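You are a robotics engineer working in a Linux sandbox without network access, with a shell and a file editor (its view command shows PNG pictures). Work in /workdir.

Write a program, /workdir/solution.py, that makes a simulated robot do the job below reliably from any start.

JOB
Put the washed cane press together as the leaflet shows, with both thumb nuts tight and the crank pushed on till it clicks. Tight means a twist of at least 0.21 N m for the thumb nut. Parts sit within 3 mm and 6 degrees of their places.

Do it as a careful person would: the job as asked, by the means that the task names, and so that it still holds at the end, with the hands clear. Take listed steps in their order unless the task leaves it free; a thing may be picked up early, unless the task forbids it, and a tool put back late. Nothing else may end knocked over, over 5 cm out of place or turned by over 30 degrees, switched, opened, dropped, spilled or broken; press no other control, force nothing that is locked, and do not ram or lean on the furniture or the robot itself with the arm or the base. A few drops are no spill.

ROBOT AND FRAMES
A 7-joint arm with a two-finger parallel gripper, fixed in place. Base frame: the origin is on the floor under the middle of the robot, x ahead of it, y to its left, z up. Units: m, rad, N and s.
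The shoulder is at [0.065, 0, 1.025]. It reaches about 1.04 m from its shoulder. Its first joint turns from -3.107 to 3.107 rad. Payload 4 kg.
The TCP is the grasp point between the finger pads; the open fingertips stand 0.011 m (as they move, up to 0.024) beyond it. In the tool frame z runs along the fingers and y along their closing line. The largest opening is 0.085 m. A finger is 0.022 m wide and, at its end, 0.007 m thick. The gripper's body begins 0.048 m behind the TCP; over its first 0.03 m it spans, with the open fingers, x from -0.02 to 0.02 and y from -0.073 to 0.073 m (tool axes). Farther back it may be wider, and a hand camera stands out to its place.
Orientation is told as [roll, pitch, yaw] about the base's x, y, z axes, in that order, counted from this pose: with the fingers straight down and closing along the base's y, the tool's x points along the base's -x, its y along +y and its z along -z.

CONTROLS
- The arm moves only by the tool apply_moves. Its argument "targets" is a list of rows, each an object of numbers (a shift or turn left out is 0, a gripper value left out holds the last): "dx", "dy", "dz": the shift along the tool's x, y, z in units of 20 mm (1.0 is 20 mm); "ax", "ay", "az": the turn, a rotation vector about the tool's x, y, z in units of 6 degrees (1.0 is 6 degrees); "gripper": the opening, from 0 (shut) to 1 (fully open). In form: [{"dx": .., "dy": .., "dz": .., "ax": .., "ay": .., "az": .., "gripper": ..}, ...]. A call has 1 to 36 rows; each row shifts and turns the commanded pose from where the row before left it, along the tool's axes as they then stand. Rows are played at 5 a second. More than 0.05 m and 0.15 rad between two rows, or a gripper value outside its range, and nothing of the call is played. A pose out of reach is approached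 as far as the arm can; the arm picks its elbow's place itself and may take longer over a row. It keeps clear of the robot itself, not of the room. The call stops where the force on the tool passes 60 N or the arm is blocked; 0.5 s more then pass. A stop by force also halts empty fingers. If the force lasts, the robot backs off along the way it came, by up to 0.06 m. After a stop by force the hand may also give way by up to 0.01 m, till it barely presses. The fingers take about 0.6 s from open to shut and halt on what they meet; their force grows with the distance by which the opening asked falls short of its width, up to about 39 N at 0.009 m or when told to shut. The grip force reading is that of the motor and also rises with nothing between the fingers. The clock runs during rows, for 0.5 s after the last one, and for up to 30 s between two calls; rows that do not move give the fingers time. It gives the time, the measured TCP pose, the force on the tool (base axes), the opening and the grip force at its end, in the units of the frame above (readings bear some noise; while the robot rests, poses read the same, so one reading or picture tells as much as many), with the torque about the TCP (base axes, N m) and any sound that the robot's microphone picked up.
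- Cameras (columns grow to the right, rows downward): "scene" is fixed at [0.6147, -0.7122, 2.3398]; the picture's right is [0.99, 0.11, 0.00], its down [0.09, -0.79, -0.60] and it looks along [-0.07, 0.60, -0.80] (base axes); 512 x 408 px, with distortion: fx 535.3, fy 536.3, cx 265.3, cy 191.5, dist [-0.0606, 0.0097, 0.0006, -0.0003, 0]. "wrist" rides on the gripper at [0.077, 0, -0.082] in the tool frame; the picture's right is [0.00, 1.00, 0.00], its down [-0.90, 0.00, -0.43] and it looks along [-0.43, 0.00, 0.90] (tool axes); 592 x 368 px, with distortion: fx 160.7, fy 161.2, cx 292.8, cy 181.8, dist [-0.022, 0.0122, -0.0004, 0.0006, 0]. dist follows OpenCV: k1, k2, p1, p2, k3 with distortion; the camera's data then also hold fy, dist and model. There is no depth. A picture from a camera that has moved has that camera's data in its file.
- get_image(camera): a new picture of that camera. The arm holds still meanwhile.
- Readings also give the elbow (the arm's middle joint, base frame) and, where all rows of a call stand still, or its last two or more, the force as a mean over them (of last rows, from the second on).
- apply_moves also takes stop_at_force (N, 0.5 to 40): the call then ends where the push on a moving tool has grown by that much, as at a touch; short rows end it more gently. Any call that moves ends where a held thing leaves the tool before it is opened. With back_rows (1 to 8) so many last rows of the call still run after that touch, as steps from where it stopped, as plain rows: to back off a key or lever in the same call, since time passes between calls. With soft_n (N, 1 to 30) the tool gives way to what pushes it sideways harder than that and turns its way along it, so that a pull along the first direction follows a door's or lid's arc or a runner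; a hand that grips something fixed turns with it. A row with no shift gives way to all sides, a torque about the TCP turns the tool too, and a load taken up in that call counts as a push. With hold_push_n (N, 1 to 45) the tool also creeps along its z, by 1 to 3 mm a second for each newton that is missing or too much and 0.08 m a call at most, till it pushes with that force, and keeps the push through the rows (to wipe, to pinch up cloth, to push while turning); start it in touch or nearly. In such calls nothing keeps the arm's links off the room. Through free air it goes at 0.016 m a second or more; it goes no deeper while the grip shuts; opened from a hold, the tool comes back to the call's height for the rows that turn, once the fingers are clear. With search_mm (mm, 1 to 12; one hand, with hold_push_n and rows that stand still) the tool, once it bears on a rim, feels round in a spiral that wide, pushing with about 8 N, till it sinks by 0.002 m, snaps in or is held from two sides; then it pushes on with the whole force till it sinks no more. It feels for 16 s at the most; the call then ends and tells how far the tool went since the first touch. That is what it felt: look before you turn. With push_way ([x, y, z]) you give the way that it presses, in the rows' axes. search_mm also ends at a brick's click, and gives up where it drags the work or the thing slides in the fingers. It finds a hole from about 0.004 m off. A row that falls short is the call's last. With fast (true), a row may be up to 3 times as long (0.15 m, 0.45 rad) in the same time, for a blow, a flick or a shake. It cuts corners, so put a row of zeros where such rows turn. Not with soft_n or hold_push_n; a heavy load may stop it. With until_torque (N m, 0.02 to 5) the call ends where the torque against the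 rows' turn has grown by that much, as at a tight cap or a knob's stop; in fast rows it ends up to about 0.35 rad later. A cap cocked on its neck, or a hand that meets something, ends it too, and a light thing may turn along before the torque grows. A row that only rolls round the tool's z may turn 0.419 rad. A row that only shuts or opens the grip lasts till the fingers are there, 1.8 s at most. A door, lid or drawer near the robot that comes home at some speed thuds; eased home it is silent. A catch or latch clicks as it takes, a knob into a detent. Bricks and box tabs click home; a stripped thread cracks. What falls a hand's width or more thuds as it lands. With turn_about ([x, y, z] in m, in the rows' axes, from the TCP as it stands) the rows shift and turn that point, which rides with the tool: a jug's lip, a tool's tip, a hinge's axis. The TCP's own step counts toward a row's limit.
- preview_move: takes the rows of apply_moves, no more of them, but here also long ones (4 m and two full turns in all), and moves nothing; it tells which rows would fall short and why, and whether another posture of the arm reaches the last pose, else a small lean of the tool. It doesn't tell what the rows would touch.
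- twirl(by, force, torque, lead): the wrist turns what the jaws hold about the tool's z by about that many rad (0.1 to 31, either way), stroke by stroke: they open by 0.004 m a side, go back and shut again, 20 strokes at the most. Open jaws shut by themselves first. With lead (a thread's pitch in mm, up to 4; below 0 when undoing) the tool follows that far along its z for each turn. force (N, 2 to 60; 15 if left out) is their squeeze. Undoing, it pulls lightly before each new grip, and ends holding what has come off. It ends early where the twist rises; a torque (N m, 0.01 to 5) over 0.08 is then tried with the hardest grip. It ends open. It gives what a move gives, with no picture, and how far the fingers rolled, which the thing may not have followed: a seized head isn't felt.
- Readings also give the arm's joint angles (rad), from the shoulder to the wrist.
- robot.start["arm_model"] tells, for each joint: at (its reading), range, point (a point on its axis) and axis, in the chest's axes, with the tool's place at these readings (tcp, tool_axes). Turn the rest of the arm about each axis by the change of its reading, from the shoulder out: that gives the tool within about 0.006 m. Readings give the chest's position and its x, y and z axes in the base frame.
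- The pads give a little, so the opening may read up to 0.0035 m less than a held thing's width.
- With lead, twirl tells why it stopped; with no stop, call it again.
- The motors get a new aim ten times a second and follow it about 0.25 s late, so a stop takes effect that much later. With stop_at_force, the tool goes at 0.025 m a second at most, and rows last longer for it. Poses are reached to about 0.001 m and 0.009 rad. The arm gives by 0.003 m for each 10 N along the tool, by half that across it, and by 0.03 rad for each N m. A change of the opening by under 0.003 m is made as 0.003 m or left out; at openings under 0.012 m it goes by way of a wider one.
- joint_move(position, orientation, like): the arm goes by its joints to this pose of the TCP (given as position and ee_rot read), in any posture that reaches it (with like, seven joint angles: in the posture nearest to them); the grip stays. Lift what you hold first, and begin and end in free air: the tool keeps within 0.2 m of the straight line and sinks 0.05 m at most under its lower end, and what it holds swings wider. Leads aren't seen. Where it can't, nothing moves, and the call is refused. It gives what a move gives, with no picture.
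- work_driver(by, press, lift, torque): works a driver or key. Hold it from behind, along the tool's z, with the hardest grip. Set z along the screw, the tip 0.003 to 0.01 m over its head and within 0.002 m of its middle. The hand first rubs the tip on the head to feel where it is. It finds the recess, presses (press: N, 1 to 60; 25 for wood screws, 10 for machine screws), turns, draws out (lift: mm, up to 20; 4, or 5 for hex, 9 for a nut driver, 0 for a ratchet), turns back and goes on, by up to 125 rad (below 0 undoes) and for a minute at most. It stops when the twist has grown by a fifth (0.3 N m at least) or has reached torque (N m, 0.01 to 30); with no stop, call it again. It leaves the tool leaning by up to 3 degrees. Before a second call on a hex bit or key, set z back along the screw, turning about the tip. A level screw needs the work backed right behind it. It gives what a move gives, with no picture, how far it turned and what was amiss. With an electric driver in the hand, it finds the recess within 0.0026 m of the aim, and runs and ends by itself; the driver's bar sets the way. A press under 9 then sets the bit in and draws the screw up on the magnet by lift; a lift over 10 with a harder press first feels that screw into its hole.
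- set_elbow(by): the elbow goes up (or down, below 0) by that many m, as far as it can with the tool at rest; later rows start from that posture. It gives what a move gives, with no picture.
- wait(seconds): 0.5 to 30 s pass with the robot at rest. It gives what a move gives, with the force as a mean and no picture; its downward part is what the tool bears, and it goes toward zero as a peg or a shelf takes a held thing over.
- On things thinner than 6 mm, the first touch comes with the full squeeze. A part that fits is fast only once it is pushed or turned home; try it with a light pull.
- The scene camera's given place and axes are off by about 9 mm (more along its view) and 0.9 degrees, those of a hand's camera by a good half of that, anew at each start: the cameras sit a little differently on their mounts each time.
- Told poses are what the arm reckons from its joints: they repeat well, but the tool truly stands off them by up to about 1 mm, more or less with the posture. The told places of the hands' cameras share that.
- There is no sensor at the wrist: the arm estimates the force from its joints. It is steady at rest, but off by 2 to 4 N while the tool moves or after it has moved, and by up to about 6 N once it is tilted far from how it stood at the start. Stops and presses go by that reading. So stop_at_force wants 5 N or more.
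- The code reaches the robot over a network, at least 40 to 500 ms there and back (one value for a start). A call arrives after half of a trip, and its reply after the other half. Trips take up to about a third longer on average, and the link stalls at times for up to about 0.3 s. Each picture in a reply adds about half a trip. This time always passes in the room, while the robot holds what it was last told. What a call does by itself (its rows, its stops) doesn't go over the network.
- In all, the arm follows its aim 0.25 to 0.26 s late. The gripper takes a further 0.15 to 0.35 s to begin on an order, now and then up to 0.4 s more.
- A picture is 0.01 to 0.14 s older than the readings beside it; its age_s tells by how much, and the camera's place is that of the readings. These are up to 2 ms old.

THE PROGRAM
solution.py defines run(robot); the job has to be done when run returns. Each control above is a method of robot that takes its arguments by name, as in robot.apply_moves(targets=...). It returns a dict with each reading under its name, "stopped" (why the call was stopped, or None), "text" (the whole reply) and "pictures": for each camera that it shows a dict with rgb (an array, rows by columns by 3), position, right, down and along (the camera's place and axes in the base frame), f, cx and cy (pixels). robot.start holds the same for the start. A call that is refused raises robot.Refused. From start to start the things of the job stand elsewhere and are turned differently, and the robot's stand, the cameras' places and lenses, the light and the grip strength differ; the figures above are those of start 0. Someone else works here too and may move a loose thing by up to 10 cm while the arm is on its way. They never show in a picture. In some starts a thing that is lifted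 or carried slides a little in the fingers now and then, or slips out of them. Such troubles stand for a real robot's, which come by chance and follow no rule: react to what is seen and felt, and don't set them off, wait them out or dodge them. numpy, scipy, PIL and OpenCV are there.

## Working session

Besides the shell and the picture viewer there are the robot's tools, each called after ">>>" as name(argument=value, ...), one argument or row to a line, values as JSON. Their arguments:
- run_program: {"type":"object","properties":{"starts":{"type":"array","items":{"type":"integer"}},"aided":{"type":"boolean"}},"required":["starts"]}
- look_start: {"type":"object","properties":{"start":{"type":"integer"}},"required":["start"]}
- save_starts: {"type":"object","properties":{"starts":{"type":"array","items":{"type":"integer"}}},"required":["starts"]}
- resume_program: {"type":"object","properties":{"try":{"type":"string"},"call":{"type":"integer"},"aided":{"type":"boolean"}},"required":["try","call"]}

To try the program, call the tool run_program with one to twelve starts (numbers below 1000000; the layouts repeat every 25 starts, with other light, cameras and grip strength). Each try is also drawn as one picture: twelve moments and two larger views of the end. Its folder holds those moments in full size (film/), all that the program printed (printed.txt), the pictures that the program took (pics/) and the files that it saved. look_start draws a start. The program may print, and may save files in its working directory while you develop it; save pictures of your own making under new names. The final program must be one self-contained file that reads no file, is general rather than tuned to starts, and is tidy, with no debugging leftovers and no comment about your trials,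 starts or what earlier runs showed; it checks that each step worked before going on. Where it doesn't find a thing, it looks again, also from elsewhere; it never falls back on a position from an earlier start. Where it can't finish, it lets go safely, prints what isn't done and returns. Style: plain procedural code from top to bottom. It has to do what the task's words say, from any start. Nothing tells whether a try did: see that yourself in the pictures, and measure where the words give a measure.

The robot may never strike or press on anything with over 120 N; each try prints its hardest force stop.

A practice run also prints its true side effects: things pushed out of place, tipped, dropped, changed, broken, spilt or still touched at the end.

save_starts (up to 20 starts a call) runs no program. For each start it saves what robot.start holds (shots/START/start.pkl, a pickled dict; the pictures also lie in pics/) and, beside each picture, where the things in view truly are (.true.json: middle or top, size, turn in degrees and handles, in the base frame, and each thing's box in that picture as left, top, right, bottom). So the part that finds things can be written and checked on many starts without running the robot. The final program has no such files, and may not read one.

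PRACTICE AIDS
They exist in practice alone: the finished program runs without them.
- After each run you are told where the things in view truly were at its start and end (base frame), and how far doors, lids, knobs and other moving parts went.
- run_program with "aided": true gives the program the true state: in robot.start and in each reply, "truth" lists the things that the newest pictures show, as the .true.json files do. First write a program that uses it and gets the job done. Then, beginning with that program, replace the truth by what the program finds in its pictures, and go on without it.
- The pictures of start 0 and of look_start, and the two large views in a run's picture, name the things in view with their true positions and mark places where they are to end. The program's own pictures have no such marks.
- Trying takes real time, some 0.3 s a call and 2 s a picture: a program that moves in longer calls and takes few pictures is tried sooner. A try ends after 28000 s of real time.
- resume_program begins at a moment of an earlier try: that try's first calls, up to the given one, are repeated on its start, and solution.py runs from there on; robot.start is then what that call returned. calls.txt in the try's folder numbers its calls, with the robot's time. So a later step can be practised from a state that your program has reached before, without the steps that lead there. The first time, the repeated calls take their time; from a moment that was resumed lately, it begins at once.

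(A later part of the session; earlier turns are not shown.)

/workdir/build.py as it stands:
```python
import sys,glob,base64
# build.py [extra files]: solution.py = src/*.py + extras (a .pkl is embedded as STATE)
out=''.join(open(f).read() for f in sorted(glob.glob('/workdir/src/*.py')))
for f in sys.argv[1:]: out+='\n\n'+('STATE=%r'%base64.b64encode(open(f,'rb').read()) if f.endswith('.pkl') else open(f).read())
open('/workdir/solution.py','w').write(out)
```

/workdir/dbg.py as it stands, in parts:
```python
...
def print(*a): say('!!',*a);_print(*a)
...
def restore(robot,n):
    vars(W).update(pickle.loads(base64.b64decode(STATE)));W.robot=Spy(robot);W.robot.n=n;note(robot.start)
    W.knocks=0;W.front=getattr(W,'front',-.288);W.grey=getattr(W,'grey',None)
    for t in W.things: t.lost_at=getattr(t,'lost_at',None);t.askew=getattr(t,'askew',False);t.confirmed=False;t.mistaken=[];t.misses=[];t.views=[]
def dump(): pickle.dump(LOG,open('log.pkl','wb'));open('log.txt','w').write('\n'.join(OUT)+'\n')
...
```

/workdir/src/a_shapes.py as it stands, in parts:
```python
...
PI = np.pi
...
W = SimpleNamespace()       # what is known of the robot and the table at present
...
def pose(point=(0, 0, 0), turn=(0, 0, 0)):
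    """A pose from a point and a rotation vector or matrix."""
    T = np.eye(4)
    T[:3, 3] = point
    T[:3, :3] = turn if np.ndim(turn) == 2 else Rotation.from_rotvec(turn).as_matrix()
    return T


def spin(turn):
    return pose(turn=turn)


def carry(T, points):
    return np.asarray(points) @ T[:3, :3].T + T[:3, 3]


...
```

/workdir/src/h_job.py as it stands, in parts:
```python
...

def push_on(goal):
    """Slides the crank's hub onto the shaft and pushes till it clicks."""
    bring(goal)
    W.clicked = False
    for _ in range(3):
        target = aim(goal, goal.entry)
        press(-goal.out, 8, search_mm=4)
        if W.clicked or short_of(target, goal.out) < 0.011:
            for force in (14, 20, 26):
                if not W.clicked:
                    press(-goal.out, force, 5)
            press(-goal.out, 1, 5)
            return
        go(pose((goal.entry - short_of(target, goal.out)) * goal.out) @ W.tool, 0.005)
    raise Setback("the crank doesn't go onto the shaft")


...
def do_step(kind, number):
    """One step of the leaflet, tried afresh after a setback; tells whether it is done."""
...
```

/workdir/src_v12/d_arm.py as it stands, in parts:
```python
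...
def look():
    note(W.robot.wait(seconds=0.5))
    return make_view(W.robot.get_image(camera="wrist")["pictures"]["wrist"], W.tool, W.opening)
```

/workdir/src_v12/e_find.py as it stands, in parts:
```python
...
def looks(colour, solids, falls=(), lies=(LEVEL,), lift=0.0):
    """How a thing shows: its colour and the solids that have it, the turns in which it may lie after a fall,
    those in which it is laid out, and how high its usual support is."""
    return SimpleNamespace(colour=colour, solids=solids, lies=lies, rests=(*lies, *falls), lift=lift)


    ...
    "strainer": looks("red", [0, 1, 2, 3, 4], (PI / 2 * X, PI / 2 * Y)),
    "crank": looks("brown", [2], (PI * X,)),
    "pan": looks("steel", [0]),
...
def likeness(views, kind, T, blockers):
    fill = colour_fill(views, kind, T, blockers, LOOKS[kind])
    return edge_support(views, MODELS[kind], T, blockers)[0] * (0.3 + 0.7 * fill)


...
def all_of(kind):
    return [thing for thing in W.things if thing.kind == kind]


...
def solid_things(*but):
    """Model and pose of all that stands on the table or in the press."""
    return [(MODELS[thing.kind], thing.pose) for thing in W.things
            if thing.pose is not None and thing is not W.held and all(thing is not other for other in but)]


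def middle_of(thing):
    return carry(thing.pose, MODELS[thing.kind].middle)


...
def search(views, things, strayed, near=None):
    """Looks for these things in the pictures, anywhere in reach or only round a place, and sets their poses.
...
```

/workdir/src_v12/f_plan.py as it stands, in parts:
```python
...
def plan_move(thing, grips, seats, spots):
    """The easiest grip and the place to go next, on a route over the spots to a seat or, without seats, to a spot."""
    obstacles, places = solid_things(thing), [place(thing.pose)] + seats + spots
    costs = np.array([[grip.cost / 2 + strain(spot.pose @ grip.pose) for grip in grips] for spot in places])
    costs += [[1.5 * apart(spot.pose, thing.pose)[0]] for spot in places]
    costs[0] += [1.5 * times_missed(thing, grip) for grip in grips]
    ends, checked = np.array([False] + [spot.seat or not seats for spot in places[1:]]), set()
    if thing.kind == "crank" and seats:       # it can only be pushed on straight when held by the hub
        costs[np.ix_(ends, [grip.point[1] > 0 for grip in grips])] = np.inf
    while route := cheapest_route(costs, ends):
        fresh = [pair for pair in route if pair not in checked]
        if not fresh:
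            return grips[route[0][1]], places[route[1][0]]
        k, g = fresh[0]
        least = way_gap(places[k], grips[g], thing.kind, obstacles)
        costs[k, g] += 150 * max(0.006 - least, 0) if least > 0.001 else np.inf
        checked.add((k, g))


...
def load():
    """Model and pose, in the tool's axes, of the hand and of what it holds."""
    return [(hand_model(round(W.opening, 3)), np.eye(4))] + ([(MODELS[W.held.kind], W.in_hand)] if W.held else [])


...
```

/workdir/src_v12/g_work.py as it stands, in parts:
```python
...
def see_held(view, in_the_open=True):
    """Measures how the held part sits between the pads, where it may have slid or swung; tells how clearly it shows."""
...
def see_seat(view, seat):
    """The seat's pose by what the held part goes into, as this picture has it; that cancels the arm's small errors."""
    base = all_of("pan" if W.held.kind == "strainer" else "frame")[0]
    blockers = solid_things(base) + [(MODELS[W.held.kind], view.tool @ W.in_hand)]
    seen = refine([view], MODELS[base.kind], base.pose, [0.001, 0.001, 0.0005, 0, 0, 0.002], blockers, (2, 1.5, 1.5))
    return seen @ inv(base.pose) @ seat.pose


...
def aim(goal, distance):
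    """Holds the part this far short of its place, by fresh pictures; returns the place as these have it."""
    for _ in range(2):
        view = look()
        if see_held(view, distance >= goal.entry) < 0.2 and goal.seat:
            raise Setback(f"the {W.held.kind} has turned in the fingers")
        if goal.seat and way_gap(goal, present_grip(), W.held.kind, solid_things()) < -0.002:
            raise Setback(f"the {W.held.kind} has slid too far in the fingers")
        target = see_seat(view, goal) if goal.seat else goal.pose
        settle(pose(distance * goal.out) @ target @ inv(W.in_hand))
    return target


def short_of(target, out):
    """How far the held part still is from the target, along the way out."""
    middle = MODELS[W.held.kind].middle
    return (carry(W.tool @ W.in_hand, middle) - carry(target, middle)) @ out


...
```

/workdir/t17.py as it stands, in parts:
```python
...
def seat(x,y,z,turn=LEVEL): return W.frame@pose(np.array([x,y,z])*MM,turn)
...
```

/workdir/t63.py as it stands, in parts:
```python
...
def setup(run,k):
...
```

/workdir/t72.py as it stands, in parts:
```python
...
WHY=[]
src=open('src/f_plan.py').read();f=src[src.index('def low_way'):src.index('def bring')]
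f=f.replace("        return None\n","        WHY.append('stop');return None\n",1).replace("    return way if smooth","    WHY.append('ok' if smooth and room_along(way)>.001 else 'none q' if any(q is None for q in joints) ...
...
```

>>> run_program(
  starts=[273,248,23,0,3,6,9,11,14,17,19,21],
  aided=true,
)

```text
start 273: the program ran to its end; ended at 226 s after 109 calls; force stops 0; side effects: mill crank is still touched; picture: runs/065_start273/film.png
truly, at the start (base frame, m): juice pan middle [0.327, 0.36, 0.756], turned 107.0 degrees; pulp strainer middle [0.515, 0.326, 0.766], turned 165.0 degrees; drive roller middle [0.479, -0.041, 0.773], turned 47.0 degrees; bearing block middle [0.394, 0.015, 0.758], turned -28.0 degrees; bearing block middle [0.662, 0.239, 0.758], turned 1.0 degrees; pressure roller middle [0.574, -0.045, 0.773], turned -2.0 degrees; top yoke middle [0.355, 0.609, 0.767], turned -25.0 degrees; thumb nut middle [0.269, 0.144, 0.749], turned -136.0 degrees; thumb nut middle [0.494, 0.405, 0.749], turned -160.0 degrees; press crank middle [0.312, -0.081, 0.753], turned -14.0 degrees
truly, at the end (base frame, m): juice pan middle [0.327, 0.36, 0.756], turned 107.0 degrees; pulp strainer middle [0.515, 0.326, 0.766], turned 165.0 degrees; drive roller middle [0.5, 0.187, 0.855], turned -180.0 degrees; bearing block middle [0.394, 0.015, 0.758], turned -28.0 degrees; bearing block middle [0.662, 0.239, 0.758], turned 1.0 degrees; pressure roller middle [0.573, -0.045, 0.773], turned -11.0 degrees; top yoke middle [0.355, 0.609, 0.767], turned -25.0 degrees; thumb nut middle [0.269, 0.144, 0.749], turned -136.0 degrees; thumb nut middle [0.494, 0.405, 0.749], turned -160.0 degrees; press crank middle [0.541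, 0.075, 0.864], turned 0.0 degrees; roller cradle middle [0.527, -0.036, 0.749], turned -101.0 degrees; leaflet middle [0.742, -0.055, 0.873], turned -91.0 degrees; yoke rest middle [0.51, 0.545, 0.752], turned -90.0 degrees
AIM need [0.1 0.7 0.8] seat [-1.7  2.3  0.7] shaft [-1.   0.4  0. ] at [19.8  2.2  1.2] pinch 0.001
went [0.0001, 0.0128, 0.0] True 1.4

start 248: the program ran to its end; ended at 247 s after 110 calls; force stops 0; side effects: mill crank is still touched; picture: runs/065_start248/film.png
truly, at the start (base frame, m): juice pan middle [0.327, 0.36, 0.756], turned 107.0 degrees; pulp strainer middle [0.515, 0.326, 0.766], turned 165.0 degrees; drive roller middle [0.479, -0.041, 0.773], turned 47.0 degrees; bearing block middle [0.394, 0.015, 0.758], turned -28.0 degrees; bearing block middle [0.662, 0.239, 0.758], turned 1.0 degrees; pressure roller middle [0.574, -0.045, 0.773], turned -2.0 degrees; top yoke middle [0.355, 0.609, 0.767], turned -25.0 degrees; thumb nut middle [0.269, 0.144, 0.749], turned -136.0 degrees; thumb nut middle [0.494, 0.405, 0.749], turned -160.0 degrees; press crank middle [0.312, -0.081, 0.753], turned -14.0 degrees; roller cradle middle [0.528, -0.036, 0.749], turned -101.0 degrees
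truly, at the end (base frame, m): juice pan middle [0.327, 0.36, 0.756], turned 107.0 degrees; pulp strainer middle [0.515, 0.326, 0.766], turned 165.0 degrees; drive roller middle [0.5, 0.187, 0.855], turned 0.0 degrees; bearing block middle [0.394, 0.015, 0.758], turned -28.0 degrees; bearing block middle [0.662, 0.239, 0.758], turned 1.0 degrees; pressure roller middle [0.573, -0.045, 0.773], turned -15.0 degrees; top yoke middle [0.355, 0.609, 0.767], turned -25.0 degrees; thumb nut middle [0.269, 0.144, 0.749], turned -136.0 degrees; thumb nut middle [0.494, 0.405, 0.749], turned -160.0 degrees; press crank middle [0.536, 0.075, 0.834], turned 0.0 degrees; roller cradle middle [0.527, -0.036, 0.749], turned -101.0 degrees; leaflet middle [0.742, -0.055, 0.873], turned -91.0 degrees; yoke rest middle [0.51, 0.545, 0.752], turned -90.0 degrees
AIM need [ 1.9 -1.2  0.8] seat [-1.4 -0.6  0. ] shaft [-0.2  0.  -0.3] at [20.2 -0.7  0.4] pinch 0.001
went [0.0003, 0.0009, 0.0] True 2.2

start 23: the program ran to its end; ended at 230 s after 109 calls; force stops 0; side effects: mill crank is still touched; picture: runs/065_start23/film.png
truly, at the start (base frame, m): juice pan middle [0.327, 0.36, 0.756], turned 107.0 degrees; pulp strainer middle [0.515, 0.326, 0.766], turned 165.0 degrees; drive roller middle [0.479, -0.041, 0.773], turned 47.0 degrees; bearing block middle [0.394, 0.015, 0.758], turned -28.0 degrees; bearing block middle [0.662, 0.239, 0.758], turned 1.0 degrees; pressure roller middle [0.574, -0.045, 0.773], turned -2.0 degrees; top yoke middle [0.355, 0.609, 0.767], turned -25.0 degrees; thumb nut middle [0.269, 0.144, 0.749], turned -136.0 degrees; thumb nut middle [0.494, 0.405, 0.749], turned -160.0 degrees; press crank middle [0.312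, -0.081, 0.753], turned -14.0 degrees; roller cradle middle [0.528, -0.036, 0.749], turned -101.0 degrees
truly, at the end (base frame, m): juice pan middle [0.327, 0.36, 0.756], turned 107.0 degrees; pulp strainer middle [0.515, 0.326, 0.766], turned 165.0 degrees; drive roller middle [0.5, 0.187, 0.855], turned 0.0 degrees; bearing block middle [0.394, 0.015, 0.758], turned -28.0 degrees; bearing block middle [0.662, 0.239, 0.758], turned 1.0 degrees; pressure roller middle [0.574, -0.045, 0.773], turned -175.0 degrees; top yoke middle [0.355, 0.609, 0.767], turned -25.0 degrees; thumb nut middle [0.269, 0.144, 0.749], turned -136.0 degrees; thumb nut middle [0.494, 0.405, 0.749], turned -160.0 degrees; press crank middle [0.537, 0.075, 0.838], turned 0.0 degrees; roller cradle middle [0.527, -0.036, 0.749], turned -101.0 degrees; leaflet middle [0.742, -0.055, 0.873], turned -91.0 degrees; yoke rest middle [0.51, 0.545, 0.752], turned -90.0 degrees
AIM need [-0.1 -0.9  1. ] seat [-1.4  0.2 -0.1] shaft [-0.6 -0.8  0.1] at [20.   0.3 -0.2] pinch 0.001
went [0.0002, 0.0015, 0.0002] True 2.0

start 0: the program ran to its end; ended at 203 s after 106 calls; force stops 0; side effects: mill crank is still touched; picture: runs/065_start0/film.png
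truly, at the start (base frame, m): juice pan middle [0.111, 0.568, 0.756], turned 135.0 degrees; pulp strainer middle [0.457, 0.532, 0.766], turned 12.0 degrees; drive roller middle [0.697, 0.284, 0.773], turned 107.0 degrees; bearing block middle [0.556, 0.507, 0.758], turned -104.0 degrees; bearing block middle [0.391, 0.239, 0.758], turned 133.0 degrees; pressure roller middle [0.748, 0.364, 0.773], turned 58.0 degrees; top yoke middle [0.485, 0.722, 0.767], turned 95.0 degrees; thumb nut middle [0.377, 0.475, 0.749], turned 8.0 degrees; thumb nut middle [0.287, 0.471, 0.749], turned 112.0 degrees; press crank middle [0.638, 0.154, 0.753], turned 22.0 degrees
truly, at the end (base frame, m): juice pan middle [0.111, 0.568, 0.756], turned 135.0 degrees; pulp strainer middle [0.457, 0.532, 0.766], turned 12.0 degrees; drive roller middle [0.539, 0.38, 0.855], turned -135.0 degrees; bearing block middle [0.556, 0.507, 0.758], turned -104.0 degrees; bearing block middle [0.391, 0.239, 0.758], turned 133.0 degrees; pressure roller middle [0.748, 0.363, 0.773], turned 70.0 degrees; top yoke middle [0.485, 0.722, 0.767], turned 95.0 degrees; thumb nut middle [0.287, 0.471, 0.749], turned 112.0 degrees; press crank middle [0.645, 0.326, 0.873], turned 45.0 degrees; roller cradle middle [0.717, 0.328, 0.749], turned -41.0 degrees; leaflet middle [0.92, 0.423, 0.873], turned -47.0 degrees; yoke rest middle [0.294, 0.64, 0.752], turned -45.0 degrees
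AIM need [ 0.2 -0.2 -0.4] seat [-1.3  0.2  0.4] shaft [-0.3  0.  -0. ] at [20.3 -0.1  0.2] pinch 0.005
went [-0.0004, 0.0009, -0.0006] True 0.9

start 3: the program ran to its end; ended at 208 s after 110 calls; force stops 0; side effects: mill crank is still touched; picture: runs/065_start3/film.png
truly, at the start (base frame, m): juice pan middle [0.283, 0.298, 0.756], turned 79.0 degrees; pulp strainer middle [0.65, 0.504, 0.766], turned -117.0 degrees; drive roller middle [0.713, 0.156, 0.773], turned 118.0 degrees; bearing block middle [0.537, 0.173, 0.758], turned -15.0 degrees; bearing block middle [0.606, 0.077, 0.758], turned -27.0 degrees; pressure roller middle [0.747, 0.244, 0.773], turned 69.0 degrees; top yoke middle [0.377, 0.461, 0.767], turned 56.0 degrees; thumb nut middle [0.168, 0.515, 0.749], turned -51.0 degrees; thumb nut middle [0.08, 0.553, 0.749], turned 35.0 degrees; press crank middle [0.687, -0.049, 0.753], turned 43.0 degrees; yoke rest middle [0.294, 0.569, 0.752], turned -45.0 degrees
truly, at the end (base frame, m): juice pan middle [0.283, 0.298, 0.756], turned 79.0 degrees; pulp strainer middle [0.65, 0.504, 0.766], turned -117.0 degrees; drive roller middle [0.539, 0.309, 0.855], turned -135.0 degrees; bearing block middle [0.537, 0.173, 0.758], turned -15.0 degrees; bearing block middle [0.606, 0.077, 0.758], turned -27.0 degrees; pressure roller middle [0.747, 0.243, 0.773], turned 95.0 degrees; top yoke middle [0.377, 0.461, 0.767], turned 56.0 degrees; thumb nut middle [0.08, 0.553, 0.749], turned 35.0 degrees; press crank middle [0.644, 0.255, 0.873], turned 45.0 degrees; roller cradle middle [0.724, 0.203, 0.749], turned -30.0 degrees; leaflet middle [0.91, 0.351, 0.873], turned -43.0 degrees; yoke rest middle [0.294,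 0.569, 0.752], turned -45.0 degrees
AIM need [-0.2  0.7 -0.1] seat [-1.1 -0.2  0.4] shaft [-0.3  0.3 -0.5] at [20.8 -0.1  0.4] pinch 0.005
went [-0.001, 0.0002, -0.0004] True 1.1

start 6: the program ran to its end; ended at 222 s after 103 calls; force stops 0; side effects: mill crank is still touched; picture: runs/065_start6/film.png
truly, at the start (base frame, m): juice pan middle [0.472, 0.49, 0.756], turned 118.0 degrees; pulp strainer middle [0.663, 0.423, 0.766], turned 9.0 degrees; drive roller middle [0.632, 0.174, 0.773], turned 78.0 degrees; bearing block middle [0.239, 0.303, 0.758], turned -26.0 degrees; bearing block middle [0.363, 0.288, 0.758], turned 61.0 degrees; pressure roller middle [0.716, 0.219, 0.773], turned 29.0 degrees; top yoke middle [0.332, 0.636, 0.766], turned 171.0 degrees; thumb nut middle [0.232, 0.47, 0.749], turned -62.0 degrees; thumb nut middle [0.087, 0.421, 0.749], turned 81.0 degrees; press crank middle [0.677, -0.011, 0.753], turned 35.0 degrees
truly, at the end (base frame, m): juice pan middle [0.472, 0.49, 0.756], turned 118.0 degrees; pulp strainer middle [0.663, 0.423, 0.766], turned 9.0 degrees; drive roller middle [0.54, 0.31, 0.855], turned 45.0 degrees; bearing block middle [0.239, 0.303, 0.758], turned -26.0 degrees; bearing block middle [0.363, 0.288, 0.758], turned 61.0 degrees; pressure roller middle [0.715, 0.218, 0.773], turned -161.0 degrees; top yoke middle [0.332, 0.636, 0.766], turned 171.0 degrees; thumb nut middle [0.232, 0.47, 0.749], turned -62.0 degrees; thumb nut middle [0.087, 0.421, 0.749], turned 81.0 degrees; press crank middle [0.643, 0.254, 0.878], turned 45.0 degrees; roller cradle middle [0.671, 0.202, 0.749], turned -70.0 degrees; leaflet middle [0.942, 0.293, 0.873], turned -35.0 degrees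; yoke rest middle [0.307, 0.572, 0.752], turned -40.0 degrees
AIM need [ 0.  -0.8  0. ] seat [-0.9 -0.3  0.4] shaft [ 0.5 -0.7 -0.4] at [20.4  0.1  0.3] pinch 0.005
went [-0.0009, 0.0007, -0.0005] True 0.8

start 9: the program ran to its end; ended at 302 s after 143 calls; force stops 0; side effects: mill crank is still touched; picture: runs/065_start9/film.png
truly, at the start (base frame, m): juice pan middle [0.329, 0.416, 0.756], turned 116.0 degrees; pulp strainer middle [0.637, 0.454, 0.766], turned -43.0 degrees; drive roller middle [0.608, 0.224, 0.773], turned 109.0 degrees; bearing block middle [0.207, 0.465, 0.758], turned -160.0 degrees; bearing block middle [0.42, 0.109, 0.758], turned 115.0 degrees; pressure roller middle [0.656, 0.306, 0.773], turned 60.0 degrees; top yoke middle [0.119, 0.711, 0.767], turned 130.0 degrees; thumb nut middle [0.32, 0.17, 0.749], turned 73.0 degrees; thumb nut middle [0.516, 0.556, 0.749], turned -157.0 degrees; press crank middle [0.724, 0.053, 0.753], turned 50.0 degrees
truly, at the end (base frame, m): juice pan middle [0.329, 0.416, 0.756], turned 116.0 degrees; pulp strainer middle [0.637, 0.454, 0.766], turned -43.0 degrees; drive roller middle [0.504, 0.345, 0.855], turned -135.0 degrees; bearing block middle [0.207, 0.465, 0.758], turned -160.0 degrees; bearing block middle [0.42, 0.109, 0.758], turned 115.0 degrees; pressure roller middle [0.656, 0.306, 0.773], turned -129.0 degrees; thumb nut middle [0.32, 0.17, 0.749], turned 73.0 degrees; thumb nut middle [0.516, 0.556, 0.749], turned -157.0 degrees; press crank middle [0.609, 0.29, 0.873], turned 45.0 degrees; roller cradle middle [0.627, 0.269, 0.749], turned -39.0 degrees; leaflet middle [0.932, 0.339, 0.873], turned -41.0 degrees
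Setback: the crank left the fingers
AIM need [-0.7  0.6  0.1] seat [-1.9  0.4  0.4] shaft [0.5 1.3 0.4] at [19.8  0.3  0.6] pinch 0.005
went [-0.0008, 0.0007, -0.0004] True 1.3

start 11: the program ran to its end; ended at 375 s after 173 calls; force stops 0; side effects: mill crank is still touched; picture: runs/065_start11/film.png
truly, at the start (base frame, m): juice pan middle [0.305, 0.249, 0.756], turned -152.0 degrees; pulp strainer middle [0.418, 0.389, 0.766], turned 46.0 degrees; drive roller middle [0.569, 0.116, 0.773], turned 69.0 degrees; bearing block middle [0.153, 0.508, 0.758], turned 97.0 degrees; bearing block middle [0.368, 0.126, 0.758], turned -84.0 degrees; pressure roller middle [0.658, 0.148, 0.773], turned 20.0 degrees; top yoke middle [0.208, 0.672, 0.767], turned -74.0 degrees; thumb nut middle [0.352, 0.441, 0.749], turned 85.0 degrees; thumb nut middle [0.46, 0.555, 0.749], turned 102.0 degrees; press crank middle [0.788, -0.012, 0.753], turned 37.0 degrees
truly, at the end (base frame, m): juice pan middle [0.305, 0.249, 0.756], turned -152.0 degrees; pulp strainer middle [0.418, 0.389, 0.766], turned 46.0 degrees; drive roller middle [0.539, 0.309, 0.855], turned -135.0 degrees; bearing block middle [0.368, 0.126, 0.758], turned -84.0 degrees; pressure roller middle [0.658, 0.148, 0.773], turned -160.0 degrees; top yoke middle [0.208, 0.672, 0.767], turned -74.0 degrees; press crank middle [0.644, 0.255, 0.875], turned 45.0 degrees; roller cradle middle [0.612, 0.139, 0.749], turned -78.0 degrees; leaflet middle [0.885, 0.246, 0.873], turned -43.0 degrees; yoke rest middle [0.294, 0.569, 0.752], turned -45.0 degrees
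AIM need [-0.6  0.  -0.1] seat [-1.1  0.1  0.6] shaft [0.2 0.3 0.1] at [20.3  0.2  1.1] pinch 0.005
went [-0.0009, 0.0005, -0.0004] True 1.2

start 14: the program ran to its end; ended at 234 s after 109 calls; force stops 0; side effects: mill crank is still touched; picture: runs/065_start14/film.png
truly, at the start (base frame, m): juice pan middle [0.223, 0.397, 0.756], turned 12.0 degrees; pulp strainer middle [0.473, 0.599, 0.766], turned -42.0 degrees; drive roller middle [0.516, 0.209, 0.773], turned 98.0 degrees; bearing block middle [0.405, 0.5, 0.758], turned 4.0 degrees; bearing block middle [0.325, 0.249, 0.758], turned -150.0 degrees; pressure roller middle [0.579, 0.28, 0.773], turned 49.0 degrees; top yoke middle [0.267, 0.677, 0.77], turned -29.0 degrees; thumb nut middle [0.191, 0.576, 0.749], turned 79.0 degrees; thumb nut middle [0.376, 0.551, 0.749], turned -52.0 degrees; press crank middle [0.591, 0.009, 0.753], turned 58.0 degrees
truly, at the end (base frame, m): juice pan middle [0.223, 0.397, 0.756], turned 12.0 degrees; pulp strainer middle [0.473, 0.599, 0.766], turned -42.0 degrees; drive roller middle [0.468, 0.38, 0.855], turned 45.0 degrees; bearing block middle [0.325, 0.249, 0.758], turned -150.0 degrees; pressure roller middle [0.579, 0.28, 0.773], turned -145.0 degrees; top yoke middle [0.267, 0.677, 0.77], turned -29.0 degrees; press crank middle [0.573, 0.326, 0.875], turned 45.0 degrees; roller cradle middle [0.543, 0.25, 0.749], turned -50.0 degrees; leaflet middle [0.802, 0.388, 0.873], turned -31.0 degrees; yoke rest middle [0.322, 0.654, 0.752], turned -48.0 degrees
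AIM need [-0.7 -1.  -0.4] seat [-1.1  0.2  0.4] shaft [-1.  -0.1 -0.2] at [20.2 -0.1  0.6] pinch 0.005
went [-0.0002, 0.0008, -0.0004] True 1.1

start 17: the program ran to its end; ended at 227 s after 112 calls; force stops 0; side effects: mill crank is still touched; picture: runs/065_start17/film.png
truly, at the start (base frame, m): juice pan middle [0.385, 0.16, 0.756], turned -83.0 degrees; pulp strainer middle [0.369, 0.036, 0.766], turned -141.0 degrees; drive roller middle [0.482, -0.298, 0.773], turned 40.0 degrees; bearing block middle [0.365, -0.316, 0.758], turned -60.0 degrees; bearing block middle [0.344, -0.099, 0.758], turned 107.0 degrees; pressure roller middle [0.575, -0.314, 0.773], turned -9.0 degrees; top yoke middle [0.623, 0.133, 0.766], turned -102.0 degrees; thumb nut middle [0.544, 0.003, 0.749], turned -171.0 degrees; thumb nut middle [0.5, 0.317, 0.749], turned -100.0 degrees; press crank middle [0.505, -0.504, 0.753], turned 23.0 degrees
truly, at the end (base frame, m): juice pan middle [0.385, 0.16, 0.756], turned -83.0 degrees; pulp strainer middle [0.369, 0.036, 0.766], turned -141.0 degrees; drive roller middle [0.55, -0.113, 0.855], turned 0.0 degrees; bearing block middle [0.365, -0.316, 0.758], turned -60.0 degrees; bearing block middle [0.344, -0.099, 0.758], turned 107.0 degrees; pressure roller middle [0.575, -0.314, 0.773], turned 161.0 degrees; top yoke middle [0.623, 0.133, 0.766], turned -102.0 degrees; press crank middle [0.583, -0.225, 0.879], turned 0.0 degrees; roller cradle middle [0.53, -0.299, 0.749], turned -108.0 degrees; leaflet middle [0.774, -0.314, 0.873], turned -93.0 degrees
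AIM need [ 1.  -0.6 -0.1] seat [-0.9 -0.2  0.4] shaft [ 0.8 -0.4 -0.6] at [20.3 -0.4  0.3] pinch 0.005
went [-0.0004, 0.0009, -0.0004] True 0.5

start 19: the program ran to its end; ended at 209 s after 106 calls; force stops 0; side effects: mill crank is still touched; picture: runs/065_start19/film.png
truly, at the start (base frame, m): juice pan middle [0.37, 0.344, 0.756], turned 161.0 degrees; pulp strainer middle [0.547, 0.495, 0.766], turned 80.0 degrees; drive roller middle [0.705, 0.114, 0.773], turned 138.0 degrees; bearing block middle [0.559, 0.08, 0.758], turned -96.0 degrees; bearing block middle [0.451, 0.093, 0.758], turned 51.0 degrees; pressure roller middle [0.707, 0.209, 0.773], turned 89.0 degrees; top yoke middle [0.369, 0.692, 0.767], turned 106.0 degrees; thumb nut middle [0.266, 0.414, 0.749], turned -70.0 degrees; thumb nut middle [0.134, 0.461, 0.749], turned 106.0 degrees; press crank middle [0.752, -0.097, 0.753], turned 67.0 degrees
truly, at the end (base frame, m): juice pan middle [0.37, 0.344, 0.756], turned 161.0 degrees; drive roller middle [0.575, 0.274, 0.855], turned -135.0 degrees; bearing block middle [0.559, 0.08, 0.758], turned -96.0 degrees; bearing block middle [0.451, 0.093, 0.758], turned 51.0 degrees; pressure roller middle [0.707, 0.209, 0.773], turned 82.0 degrees; thumb nut middle [0.266, 0.414, 0.749], turned -70.0 degrees; thumb nut middle [0.134, 0.461, 0.749], turned 106.0 degrees; press crank middle [0.681, 0.22, 0.87], turned 45.0 degrees; roller cradle middle [0.699, 0.162, 0.749], turned -10.0 degrees; leaflet middle [0.934, 0.344, 0.873], turned -45.0 degrees; yoke rest middle [0.329, 0.534, 0.752], turned -45.0 degrees
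AIM need [0.5 0.6 0.4] seat [-1.1 -0.1  0.4] shaft [1.4 0.4 0.4] at [20.3 -0.8  0.8] pinch 0.005
went [-0.0011, 0.0005, -0.0005] True 1.1

start 21: the program ran to its end; ended at 289 s after 146 calls; force stops 0; side effects: mill crank is still touched; picture: runs/065_start21/film.png
truly, at the start (base frame, m): juice pan middle [0.446, -0.029, 0.756], turned -112.0 degrees; pulp strainer middle [0.721, -0.052, 0.766], turned -73.0 degrees; drive roller middle [0.56, -0.467, 0.773], turned 33.0 degrees; bearing block middle [0.395, -0.256, 0.758], turned 178.0 degrees; bearing block middle [0.358, -0.338, 0.758], turned 1.0 degrees; pressure roller middle [0.651, -0.494, 0.773], turned -16.0 degrees; top yoke middle [0.513, 0.218, 0.767], turned -178.0 degrees; thumb nut middle [0.581, 0.01, 0.749], turned -45.0 degrees; thumb nut middle [0.403, 0.189, 0.749], turned -70.0 degrees; press crank middle [0.499, -0.63, 0.753], turned -11.0 degrees; yoke rest middle [0.56, 0.095, 0.752], turned -90.0 degrees
truly, at the end (base frame, m): juice pan middle [0.446, -0.029, 0.756], turned -112.0 degrees; pulp strainer middle [0.721, -0.052, 0.766], turned -73.0 degrees; drive roller middle [0.55, -0.263, 0.855], turned 180.0 degrees; bearing block middle [0.395, -0.256, 0.758], turned 178.0 degrees; bearing block middle [0.358, -0.338, 0.758], turned 1.0 degrees; pressure roller middle [0.651, -0.494, 0.773], turned 149.0 degrees; top yoke middle [0.513, 0.218, 0.767], turned -178.0 degrees; thumb nut middle [0.581, 0.01, 0.749], turned -45.0 degrees; thumb nut middle [0.403, 0.189, 0.749], turned -70.0 degrees; press crank middle [0.585, -0.375, 0.875], turned 0.0 degrees; roller cradle middle [0.608, -0.474, 0.749], turned -115.0 degrees; leaflet middle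 [0.838, -0.553, 0.873], turned -94.0 degrees; yoke rest middle [0.56, 0.095, 0.752], turned -90.0 degrees
AIM need [ 1.8 -0.5 -0.3] seat [-0.8  0.1  0.3] shaft [-0.   1.  -0.1] at [20.1 -0.7  0. ] pinch 0.005
went [-0.0001, 0.001, 0.0001] True 1.3
```

```bash
cd /workdir && python - <<'E'
import re
def sub(f,a,b):
    s=open(f).read();assert s.count(a)==1,(f,a,s.count(a));open(f,'w').write(s.replace(a,b))
sub('src/h_job.py','''def push_on(goal):
''','''def is_on_shaft(target):
    """Whether a fresh picture shows the held crank's hub square on the shaft, and far enough on to stay there."""
    see_held(look())
    off = inv(target) @ W.tool @ W.in_hand
    return off[0, 3] < 0.011 and norm(off[1:3, 3]) < 0.004 and off[0, 0] > np.cos(0.1)


def push_on(goal):
''')
sub('src/h_job.py','if W.clicked or short_of(target, goal.out) < 0.011:','if W.clicked or is_on_shaft(target):')
sub('src/g_work.py','''that cancels the arm's small errors."""
''','''that cancels the arm's small errors.
    From beside the press, where the crank goes on, too little of the frame shows for that."""
    if not seat.seat or W.held.kind == "crank":
        return seat.pose
''')
sub('src/g_work.py','target = see_seat(view, goal) if goal.seat else goal.pose','target = see_seat(view, goal)')
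sub('src/f_plan.py','''    if thing.kind == "crank" and seats:       # it can only be pushed on straight when held by the hub
        costs[np.ix_(ends, [grip.point[1] > 0 for grip in grips])] = np.inf''','''    if thing.kind == "crank" and seats:       # it can only be pushed on straight when held by the hub, and not at its lip
        costs[np.ix_(ends, [grip.point[1] > 0 or grip.point[0] < 0.002 for grip in grips])] = np.inf''')
sub('src/e_find.py','''looks("brown", [2], (PI * X,)),''','''looks("brown", [2], (PI * X, (spin(-0.258 * X) @ spin(-PI / 2 * Y))[:3, :3])),''')
E
grep -n "rests\|\.lies" src/*.py; sed -n '/^def parking_places/,$p' src/f_plan.py; cat dev.py | head -30
cat > t101.py <<'E'
from t63 import *
import time
run='064_start273'
V=setup(run,12)
crank=all_of('crank')[0];crank.pose=None;crank.lost_at=carry(W.frame,[.128,.049,.165])
true=np.array([.454,.073,.78])
for ks,near in(((12,13,14),crank.lost_at),((15,16,17,18,19,20,21),None),((22,23,24,25,26,27,28),None),((49,50,51),crank.lost_at)):
    views=V(*ks);t=time.time();search(views,[crank],True,near)
    print(ks,None if crank.pose is None else (((middle_of(crank)-true)*1e3).round(1),crank.askew,likeness(crank.views,'crank',crank.pose,solid_things(crank)),crank.pose[2,:3].round(2)),round(time.time()-t,1))
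    if crank.pose is not None: P=crank.pose
crank.pose=P
L=pickle.load(open(f'runs/{run}/log.pkl','rb'))
W.tool=L[14]['tool']
E
python t101.py
```

```text
src/e_find.py:14:    return SimpleNamespace(colour=colour, solids=solids, lies=lies, rests=(*lies, *falls), lift=lift)
src/e_find.py:249:        spots = [likely_spots(tops[height], kind, turn, free, count) for turn in (shows.rests if strayed else shows.lies)]
src/f_plan.py:210:                       for turn in turns or LOOKS[thing.kind].rests for yaw in np.arange(12) * PI / 6]
def parking_places(thing, turns=None):
    """Poses on free stretches of the table where a part can be put down: turned so, or else as it can rest."""
    hull = ConvexHull(W.known_table).equations
    spots = GRID[::5, ::5].reshape(-1, 2)
    spots = spots[(spots @ hull[:, :2].T + hull[:, 2]).max(1) < -0.04]
    spots = spots[(spots - W.frame[:2, 3]) @ W.frame[:2, 1] > W.front + 0.08]
    taken = np.vstack([carry(T, model.points[::4])[:, :2] for model, T in solid_things(thing)])
    room = np.array([norm(taken - spot, axis=1).min() for spot in spots]) - MODELS[thing.kind].radius
    merit = (np.minimum(room, 0.06) - 0.25 * np.abs(norm(spots - SHOULDER[:2], axis=1) - 0.5)
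             - 0.1 * norm(spots - middle_of(thing)[:2], axis=1))
    places = []
    for _ in range(3):
        best = merit.argmax()
        if room[best] > 0.005:
            places += [place(lying(thing.kind, turn, spots[best], yaw))
                       for turn in turns or LOOKS[thing.kind].rests for yaw in np.arange(12) * PI / 6]
        merit[norm(spots - spots[best], axis=1) < 0.12] = -1
    return places


def makeshift_grips(thing):
    """The best few of the makeshift grips that have room where the part lies."""
    def cost(grip):
        return grip.cost + strain(thing.pose @ grip.pose) + 1.5 * times_missed(thing, grip)

    obstacles, grips = solid_things(thing), sorted(grips_with(makeshift_pinches(thing), 12), key=cost)
    return list(islice((grip for grip in grips if cost(grip) < np.inf
                        and way_gap(place(thing.pose), grip, thing.kind, obstacles) > 0.001), 40))


def find_plan(thing, seats):
    """A grip and the place to go with it: a seat if that can be done, else a free stretch of the table."""
    grips = grips_with(PINCHES[thing.kind])
    plan = plan_move(thing, grips, seats, []) or plan_move(thing, grips, seats, parking_places(thing))
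    if plan is None and (grips := makeshift_grips(thing)):
        plan = plan_move(thing, grips, [], parking_places(thing))
    return plan


def load():
    """Model and pose, in the tool's axes, of the hand and of what it holds."""
    return [(hand_model(round(W.opening, 3)), np.eye(4))] + ([(MODELS[W.held.kind], W.in_hand)] if W.held else [])


def room_along(way):
    """The least gap that the hand and what it holds keep from all else at these tool poses."""
    return min(clearance(model, [T @ P for T in way], solid_things()) for model, P in load())


def free_way_up(T, height):
    """The way straight up from T; where that would brush something, one that steps aside first."""
    straight = way_up(T, height)
    if room_along(straight[1:]) > 0:
        return straight
    asides = [within_reach(pose(0.05 * heading(k * PI / 4)) @ T) for k in range(8)]
    best = max((line(T, aside, 0.005) + way_up(aside, height)[1:] for aside in asides), key=room_along)
    return [T] + best if room_along(best) > 0.002 else straight


def travel(goal):
    """Up, across by the joints at a height that clears the press and the leaflet, and down to the goal."""
    corners = np.vstack([carry(T, model.corners) for model, T in load()])
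    tall = [(MODELS[thing.kind], thing.pose) for thing in all_of("leaflet") if thing.pose is not None]
    for height in W.table + np.arange(0.27, 0.5, 0.015):
        up, down = free_way_up(W.tool, height), free_way_up(goal, height)
        start, end = posture(up[-1]), posture(down[-1])
        if end is None:
            continue
        start = np.array(W.reply["joint angles"]) if start is None else start
        across = [tool_at(q) for q in np.linspace(start, end, 15)]
        if (min(carry(T, corners)[:, 2].min() for T in across) > W.table + 0.25
                and min(clearance(model, [T @ P for T in across], tall) for model, P in load()) > 0.025):
            break
    else:
        raise NoWay("there is no free way across")
    if len(up) > 2 or W.tool[2, 3] < height - 0.002:
        move(up[1:])
    swing_to(down[-1])
    if apart(down[-1], goal)[0] > 0.002:
        move(down[-2::-1])


def at_height(T, height):
    return within_reach(pose((height - T[2, 3]) * Z) @ T)


def least_height(T):
    """The TCP's height at which the load passes over the loose things, and the forearm over the press."""
    foot = min(carry(T @ P, model.corners)[:, 2].min() for model, P in load())
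    return W.table + max(T[2, 3] - foot + 0.065, WRIST * T[2, 2] + 0.29)


def stops_round_press(goal, like):
    """The tool's stops, held like this pose, on its way round the front of the press to where it goes in to the goal.
    For a goal on top that is the press's side, far from the table's edge."""
    now, then = carry(inv(W.frame), [W.tool[:3, 3], goal[:3, 3]])
    if now[2] > 0.2:
        return []
    first = np.arctan2(now[0], -now[1])
    last = np.arctan2(then[0], -then[1]) if then[2] < 0.15 else np.copysign(PI / 2, now[0] + then[0])
    corners = [angle for angle in np.array([-3, -1, 1, 3]) * np.sign(last - first) * PI / 4
               if (angle - first) * (last - angle) > 0 and abs(angle - first) > 0.35]
    stops = []
    for angle in corners + [last]:
        ray = np.array([np.sin(angle), -np.cos(angle)])
        spot = carry(W.frame, [*(ray / np.abs(ray).max() * [0.19, 0.16]), now[2]])
        swung = spin((bearing(spot) - bearing(like[:3, 3])) * Z) @ like
        stops.append(within_reach(pose(spot, swung[:3, :3])))
    return stops + [within_reach(pose(spot, goal[:3, :3]))]


def low_way(stops):
    """Poses straight from stop to stop, turned as the joints would turn them and no higher than need be;
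    None where there is no such way."""
    if any(posture(stop) is None for stop in stops):
        return None
    ends = [(T[:2, 3], room_along([at_height(T, max(T[2, 3], least_height(T)))])) for T in (stops[0], stops[-1])]
    track, heights = [stops[0]], [stops[0][2, 3]]
    for A, B in zip(stops, stops[1:]):
        swing = posture(B) - posture(A)
        count = 1 + int(max(apart(A, B)[0] / 0.027, np.abs(swing).max() / 0.11))
        for share in np.arange(1, count + 1) / count:
            T = pose(between(A, B, share)[:3, 3], tool_at(posture(A) + share * swing)[:3, :3])
            margin = min(0.02, *(0.8 * room + 0.2 * norm(T[:2, 3] - spot) for spot, room in ends))
            height = max(least_height(T), B[2, 3])
            while room_along([at_height(T, height)]) < margin and height < W.table + 0.4:
                height += 0.015
            track.append(T)
            heights.append(height)
    way = [stops[0], *map(at_height, track, maximum_filter1d(heights, 3)), stops[-1]]
    way = [T for A, B in zip(way, way[1:]) for T in line(A, B, 0.03)]
    joints = [W.reply["joint angles"]] + [posture(T) for T in way]
    smooth = all(q is not None for q in joints) and np.abs(np.diff(joints, axis=0)).max() < 0.4
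    return way if smooth and room_along(way) > 0.001 else None


def bring(goal):
    """Brings the held part to just short of its place, low over the table so that it can't fall far."""
    T = within_reach(pose((goal.entry + 0.015) * goal.out) @ goal.pose @ inv(W.in_hand))
    routes = [stops_round_press(T, like) for like in (W.tool, T)] + ([] if goal.seat else [[]])
    ways = list(filter(None, (low_way([W.tool, *stops, T]) for stops in routes)))
    if ways:
        move(min(ways, key=lambda way: sum((step[2, 3] - W.table) ** 3 for step in way)))
    else:
        travel(T)
import pickle,json,glob,sys,time
import numpy as np, cv2
def load(*parts):
    g={}
    for f in sorted(glob.glob('/workdir/src/*.py')):
        exec(compile(open(f).read(),f,'exec'),g)
    return g
_g=load();globals().update({k:v for k,v in _g.items() if not k.startswith('__')})
def grid(ims,out,cols,labels=None):
    h=max(i.shape[0] for i in ims);w=max(i.shape[1] for i in ims)
    rows=(len(ims)+cols-1)//cols
    M=np.zeros((rows*h,cols*w,3),np.uint8)
    for k,i in enumerate(ims):
        i=np.ascontiguousarray(np.clip(i,0,255).astype(np.uint8)[...,::-1])
        if labels: cv2.putText(i,str(labels[k]),(3,16),0,0.5,(255,0,255),2)
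        M[k//cols*h:k//cols*h+i.shape[0],k%cols*w:k%cols*w+i.shape[1]]=i
    cv2.imwrite(out,M)
def draw(v,items,P,half,size,blockers=()):
    u=pixels(v,np.array([P],float))[0];s=size/(2*half)
    A=np.array([[s,0,size/2-s*u[0]],[0,s,size/2-s*u[1]]])
    im=np.clip(cv2.warpAffine(v.rgb,A,(size,size),flags=cv2.INTER_CUBIC),0,255).astype(np.uint8)
    for m,T in items:
        p,uv,n,w=outline(v,m,T,blockers)
        for q in uv*s+A[:,2]: cv2.circle(im,(int(q[0]*16),int(q[1]*16)),10,(255,0,255),-1,cv2.LINE_AA,4)
    return im
def truth(s): return json.load(open(f'/workdir/shots/{s%25}/pics/000_scene.true.json'))['things']
NOM=pose([.07688,0,-.0815],[-.3488,-.349,1.5428])
(12, 13, 14) (array([-0.6,  0.8,  0.1]), np.False_, np.float64(0.6178775362323967), array([ 0.97, -0.26,  0.  ])) 33.1
(15, 16, 17, 18, 19, 20, 21) (array([-1.6,  0.9,  0.1]), np.False_, np.float64(0.5704974564890853), array([ 0.97, -0.26,  0.  ])) 23.5
(22, 23, 24, 25, 26, 27, 28) (array([1.1, 1.1, 0.7]), np.False_, np.float64(0.4933653266088362), array([ 0.97, -0.26,  0.  ])) 42.8
(49, 50, 51) (array([-0.4,  0.2,  0. ]), np.False_, np.float64(0.6335683142403407), array([ 0.97, -0.26,  0.  ])) 26.8
```

```bash
cd /workdir && sed -n '566,580p' runs/064_start273/calls.txt | tr '\n' ';'; cat > ex24.py <<'E'
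def run(robot):
    try:
        restore(robot,0)
        c=all_of('crank')[0];c.pose=None;c.lost_at=carry(W.frame,[.128,.049,.165])
        print(do_step('crank',0))
    finally: dump()
E
python build.py runs/063_start273/state_525.pkl dbg.py ex24.py
```

```text
566 1249.0 s apply_moves;567 1250.1 s wait;568 1250.2 s get_image;569 1255.0 s apply_moves;570 1257.0 s apply_moves;571 1258.4 s apply_moves;572 1259.9 s joint_move;573 1261.4 s apply_moves;574 1262.5 s wait;575 1262.5 s get_image;576 1265.1 s apply_moves;577 1266.0 s joint_move;578 1267.7 s apply_moves;579 1269.9 s apply_moves;580 1271.0 s wait;
```

>>> resume_program(
  try="064_start273",
  call=572,
)

```text
start 273: the program ran to its end; ended at 1976 s after 359 calls; force stops 0; side effects: none; picture: runs/066_start273/film.png
truly, at the start (base frame, m): juice pan middle [0.327, 0.36, 0.756], turned 107.0 degrees; pulp strainer middle [0.515, 0.326, 0.766], turned 165.0 degrees; drive roller middle [0.479, -0.041, 0.773], turned 47.0 degrees; bearing block middle [0.394, 0.015, 0.758], turned -28.0 degrees; bearing block middle [0.662, 0.239, 0.758], turned 1.0 degrees; pressure roller middle [0.574, -0.045, 0.773], turned -2.0 degrees; top yoke middle [0.355, 0.609, 0.767], turned -25.0 degrees; thumb nut middle [0.269, 0.144, 0.749], turned -136.0 degrees; thumb nut middle [0.494, 0.405, 0.749], turned -160.0 degrees; press crank middle [0.312, -0.081, 0.753], turned -14.0 degrees
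truly, at the end (base frame, m): juice pan middle [0.469, 0.201, 0.768], turned -90.0 degrees; pulp strainer middle [0.412, 0.2, 0.782], turned -90.0 degrees; drive roller middle [0.501, 0.187, 0.855], turned 0.0 degrees; bearing block middle [0.5, 0.256, 0.881], turned -90.0 degrees; bearing block middle [0.5, 0.145, 0.881], turned -90.0 degrees; pressure roller middle [0.499, 0.201, 0.908], turned 0.0 degrees; top yoke middle [0.5, 0.2, 0.945], turned -90.0 degrees; thumb nut middle [0.472, 0.255, 0.955], turned 175.0 degrees; thumb nut middle [0.528, 0.145, 0.955], turned 164.0 degrees; press crank middle [0.498, 0.075, 0.814], turned 180.0 degrees; roller cradle middle [0.528, -0.039, 0.749], turned -100.0 degrees; leaflet middle [0.742, -0.055, 0.873], turned -91.0 degrees
Setback: the crank left the fingers
Setback: the crank has slid too far in the fingers
Setback: the crank left the fingers
Setback: the crank left the fingers
Setback: the crank left the fingers
True
```

```bash
cd /workdir && cut -c1-260 runs/066_start273/log.txt
```

```text
== crank 0 t 1259.9
  crank[0] none
  shaft roll -9.0
  found at [([127.0, -45.0, 40.0], 90)]
  search [3, 4, 5] True [('crank', 0.63)]
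  plan crank ([50.0, 82.0, 0.0], 'w 25/39', [0.0, 1.0, 0.0], 'lean 50/42', False, '[-137.1, -61.6, 12.8][-47.3, 173.6, 0.1]')
  close_in[6..7] True -
  held[8] #41 0.64 WIDE [1.1, 0.3, -3.2] [-0.1, 0.8, -0.6] open 25.9 -
  bring #41..43 15.9s off 1.3 mm 0.5 deg dq 0.15
  held[9] #45 0.50 moved [0.3, 0.1, 0.3] [-0.0, 0.6, -0.1] open 25.9 -
  held[10] #48 0.51 moved [-0.2, 0.1, -0.1] [-0.0, -0.2, -0.0] open 25.9 -
  #51 apply_moves {'stop_at_force': 6} stopped in row 11: the force on the tool changed by as much as was ask [-1.3, -1.1, 2.3] {}
  held[11] #53 0.37 moved [-0.1, 0.1, -0.3] [0.1, 0.9, 0.1] open 25.9 -
  put [-0.4, 0.8, 0.2][0.2, 0.7, -0.0]
  plan crank ([5.0, 0.0, 0.0], 'w 26/40', [0.0, 1.0, 0.0], 'lean 18/20', True, '[76.5, 0.0, 115.0][171.0, 0.0, 0.0]')
  close_in[12..13] True -
  held[14] #74 0.50 moved [-0.2, -0.3, -0.8] [-0.0, 0.2, -0.3] open 25.9 -
  #75 apply_moves {} stopped in row 14: the held thing left the tool; the commanded pose is [-0.3, -0.7, 0.0] {}
!! lost at [-181.  -43.   86.]
!! Setback: the crank left the fingers
  shaft roll -8.2
  found at [([-154.0, -61.0, 13.0], 180)]
  search [17, 18, 19] True [('crank', 0.7)]
  plan crank ([5.0, 0.0, 0.0], 'w 26/40', [0.0, 1.0, 0.0], 'lean 18/20', True, '[76.5, 0.0, 115.0][171.8, 0.0, 0.0]')
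  close_in[20..21] True -
  held[22] #111 0.52 moved [-0.4, 0.2, 0.4] [-0.0, -0.2, 0.4] open 25.9 -
  bring #111..113 19.2s off 0.5 mm 0.3 deg dq 0.57
  held[23] #115 0.58 moved [0.2, -0.1, 0.3] [0.2, 0.7, -0.1] open 25.9 -
  held[24] #120 0.58 moved [0.1, -0.1, -0.2] [-0.1, -0.0, -0.1] open 25.9 -
  #124 apply_moves {'hold_push_n': 8, 'search_mm': 4} stopped in row 3: it sank and bears again, or is held from two sides;  [-0.6, -1.1, -3.6] {'the tool went since the first touch': [-0.0005, 0.0044, -0.0049]}
  held[25] #126 0.64 WIDE [-1.9, -1.6, 30.1] [10.9, -22.6, -2.8] open 24.8 -
  held[26] #129 0.64 moved [0.0, -0.1, 0.1] [-0.1, -0.1, -0.0] open 24.8 -
!! Setback: the crank has slid too far in the fingers
  bring #129..132 12.2s off 1.6 mm 0.3 deg dq 0.02
  held[27] #134 0.60 moved [0.0, 0.3, 0.4] [-0.1, -0.1, 0.0] open 24.8 -
  held[28] #139 0.58 moved [0.0, 0.0, 0.0] [-0.0, -0.0, -0.0] open 24.8 -
  #144 apply_moves {'stop_at_force': 6} stopped in row 13: the force on the tool changed by as much as was ask [-1.1, -0.4, -0.8] {}
  held[29] #146 0.33 moved [-0.4, -0.4, 0.1] [0.1, -0.5, 0.1] open 24.8 -
  put [-0.9, -0.9, 4.5][-0.5, -0.2, 0.6]
  shaft roll 4.3
  plan crank ([5.0, 0.0, 0.0], 'w 26/40', [0.0, 1.0, 0.0], 'lean 18/19', True, '[76.5, 0.0, 115.0][-175.7, -0.0, -0.0]')
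  close_in[32..33] True -
  held[34] #174 0.55 moved [0.0, -0.3, -0.3] [-0.1, 0.3, -0.3] open 25.9 -
  #176 apply_moves {} stopped in row 4: the held thing left the tool; the commanded pose is  [-0.1, -0.7, 0.0] {}
!! lost at [ 223. -186.   80.]
!! Setback: the crank left the fingers
  shaft roll 5.2
  found at [([198.0, -156.0, 13.0], 180)]
  search [37, 38, 39] True [('crank', 0.71)]
  plan crank ([5.0, 0.0, 0.0], 'w 26/40', [0.0, 1.0, 0.0], 'lean 18/19', True, '[76.5, 0.0, 115.0][-174.8, -0.0, -0.0]')
  close_in[40..41] True -
  held[42] #212 0.58 moved [-0.3, -0.2, -1.0] [-0.1, 0.6, -0.1] open 25.9 -
  #213 apply_moves {} stopped in row 7: the held thing left the tool; the commanded pose is  [-0.7, -1.2, -1.2] {}
!! lost at [200. -57.  78.]
!! Setback: the crank left the fingers
  shaft roll 5.3
  found at [([228.0, -60.0, 20.0], 174)]
  search [45, 46, 47] True [('crank*', 0.75)]
  plan crank ([80.0, 82.0, 0.0], 'w 25/39', [0.0, 1.0, 0.0], 'lean 17/18', False, '[178.8, -128.4, 12.9][-174.0, 45.9, -0.0]')
  close_in[48..49] True -
  #251 apply_moves {} stopped in row 5: the held thing left the tool; the commanded pose is  [0.1, -0.6, -0.5] {}
!! Setback: the crank left the fingers
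  shaft roll 4.8
  found at [([226.0, -60.0, 19.0], 175)]
  search [52, 53, 54] True [('crank*', 0.76)]
  plan crank ([80.0, 82.0, 0.0], 'w 25/39', [0.0, 1.0, 0.0], 'lean 18/18', False, '[178.8, -128.4, 12.9][-174.0, 45.9, -0.0]')
  close_in[55..56] True -
  held[57] #290 0.61 moved [0.4, 0.2, 0.2] [-0.0, 0.2, -0.1] open 25.9 -
  bring #290..291 3.1s off 1.1 mm 0.2 deg dq 0.09
  held[58] #293 0.60 moved [-0.0, -0.2, -0.1] [0.1, 0.4, -0.2] open 25.9 -
  held[59] #296 0.59 moved [-0.0, 0.0, 0.0] [-0.0, -0.0, 0.0] open 25.9 -
  #301 apply_moves {'stop_at_force': 6} stopped in row 10: the force on the tool changed by as much as was ask [-1.6, -1.3, 2.6] {}
  held[60] #303 0.60 moved [-0.1, 0.2, 0.0] [0.1, -0.1, 0.2] open 25.9 -
  put [-0.6, -0.9, -0.1][-0.0, 0.1, 0.1]
  plan crank ([5.0, 0.0, 0.0], 'w 26/40', [0.0, 1.0, 0.0], 'lean 18/19', True, '[76.5, 0.0, 115.0][-175.2, -0.0, 0.0]')
  close_in[61..62] True -
  held[63] #322 0.63 moved [-0.1, -0.2, -0.8] [-0.1, 0.6, -0.3] open 25.9 -
  bring #322..323 3.5s off 0.3 mm 0.2 deg dq 0.04
  held[64] #325 0.56 moved [0.0, -0.0, 0.4] [0.0, -0.2, 0.1] open 25.9 -
  held[65] #328 0.55 moved [-0.0, -0.0, -0.0] [0.0, -0.0, -0.0] open 25.9 -
  #330 apply_moves {'hold_push_n': 8, 'search_mm': 4} stopped in row 3: it sank and bears again, or is held from two sides;  [0.4, -1.5, -3.5] {'the tool went since the first touch': [0.0003, 0.0011, 0.0], 'heard': 'snap'}
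  #331 apply_moves {'hold_push_n': 1}  [-0.4, -1.4, -4.0] {}
  crank[66] -0.5 mm 20.7 deg -
  crank[67] -1.1 mm 2.8 deg -
  crank[68] -1.0 mm -2.5 deg -
!! True
```

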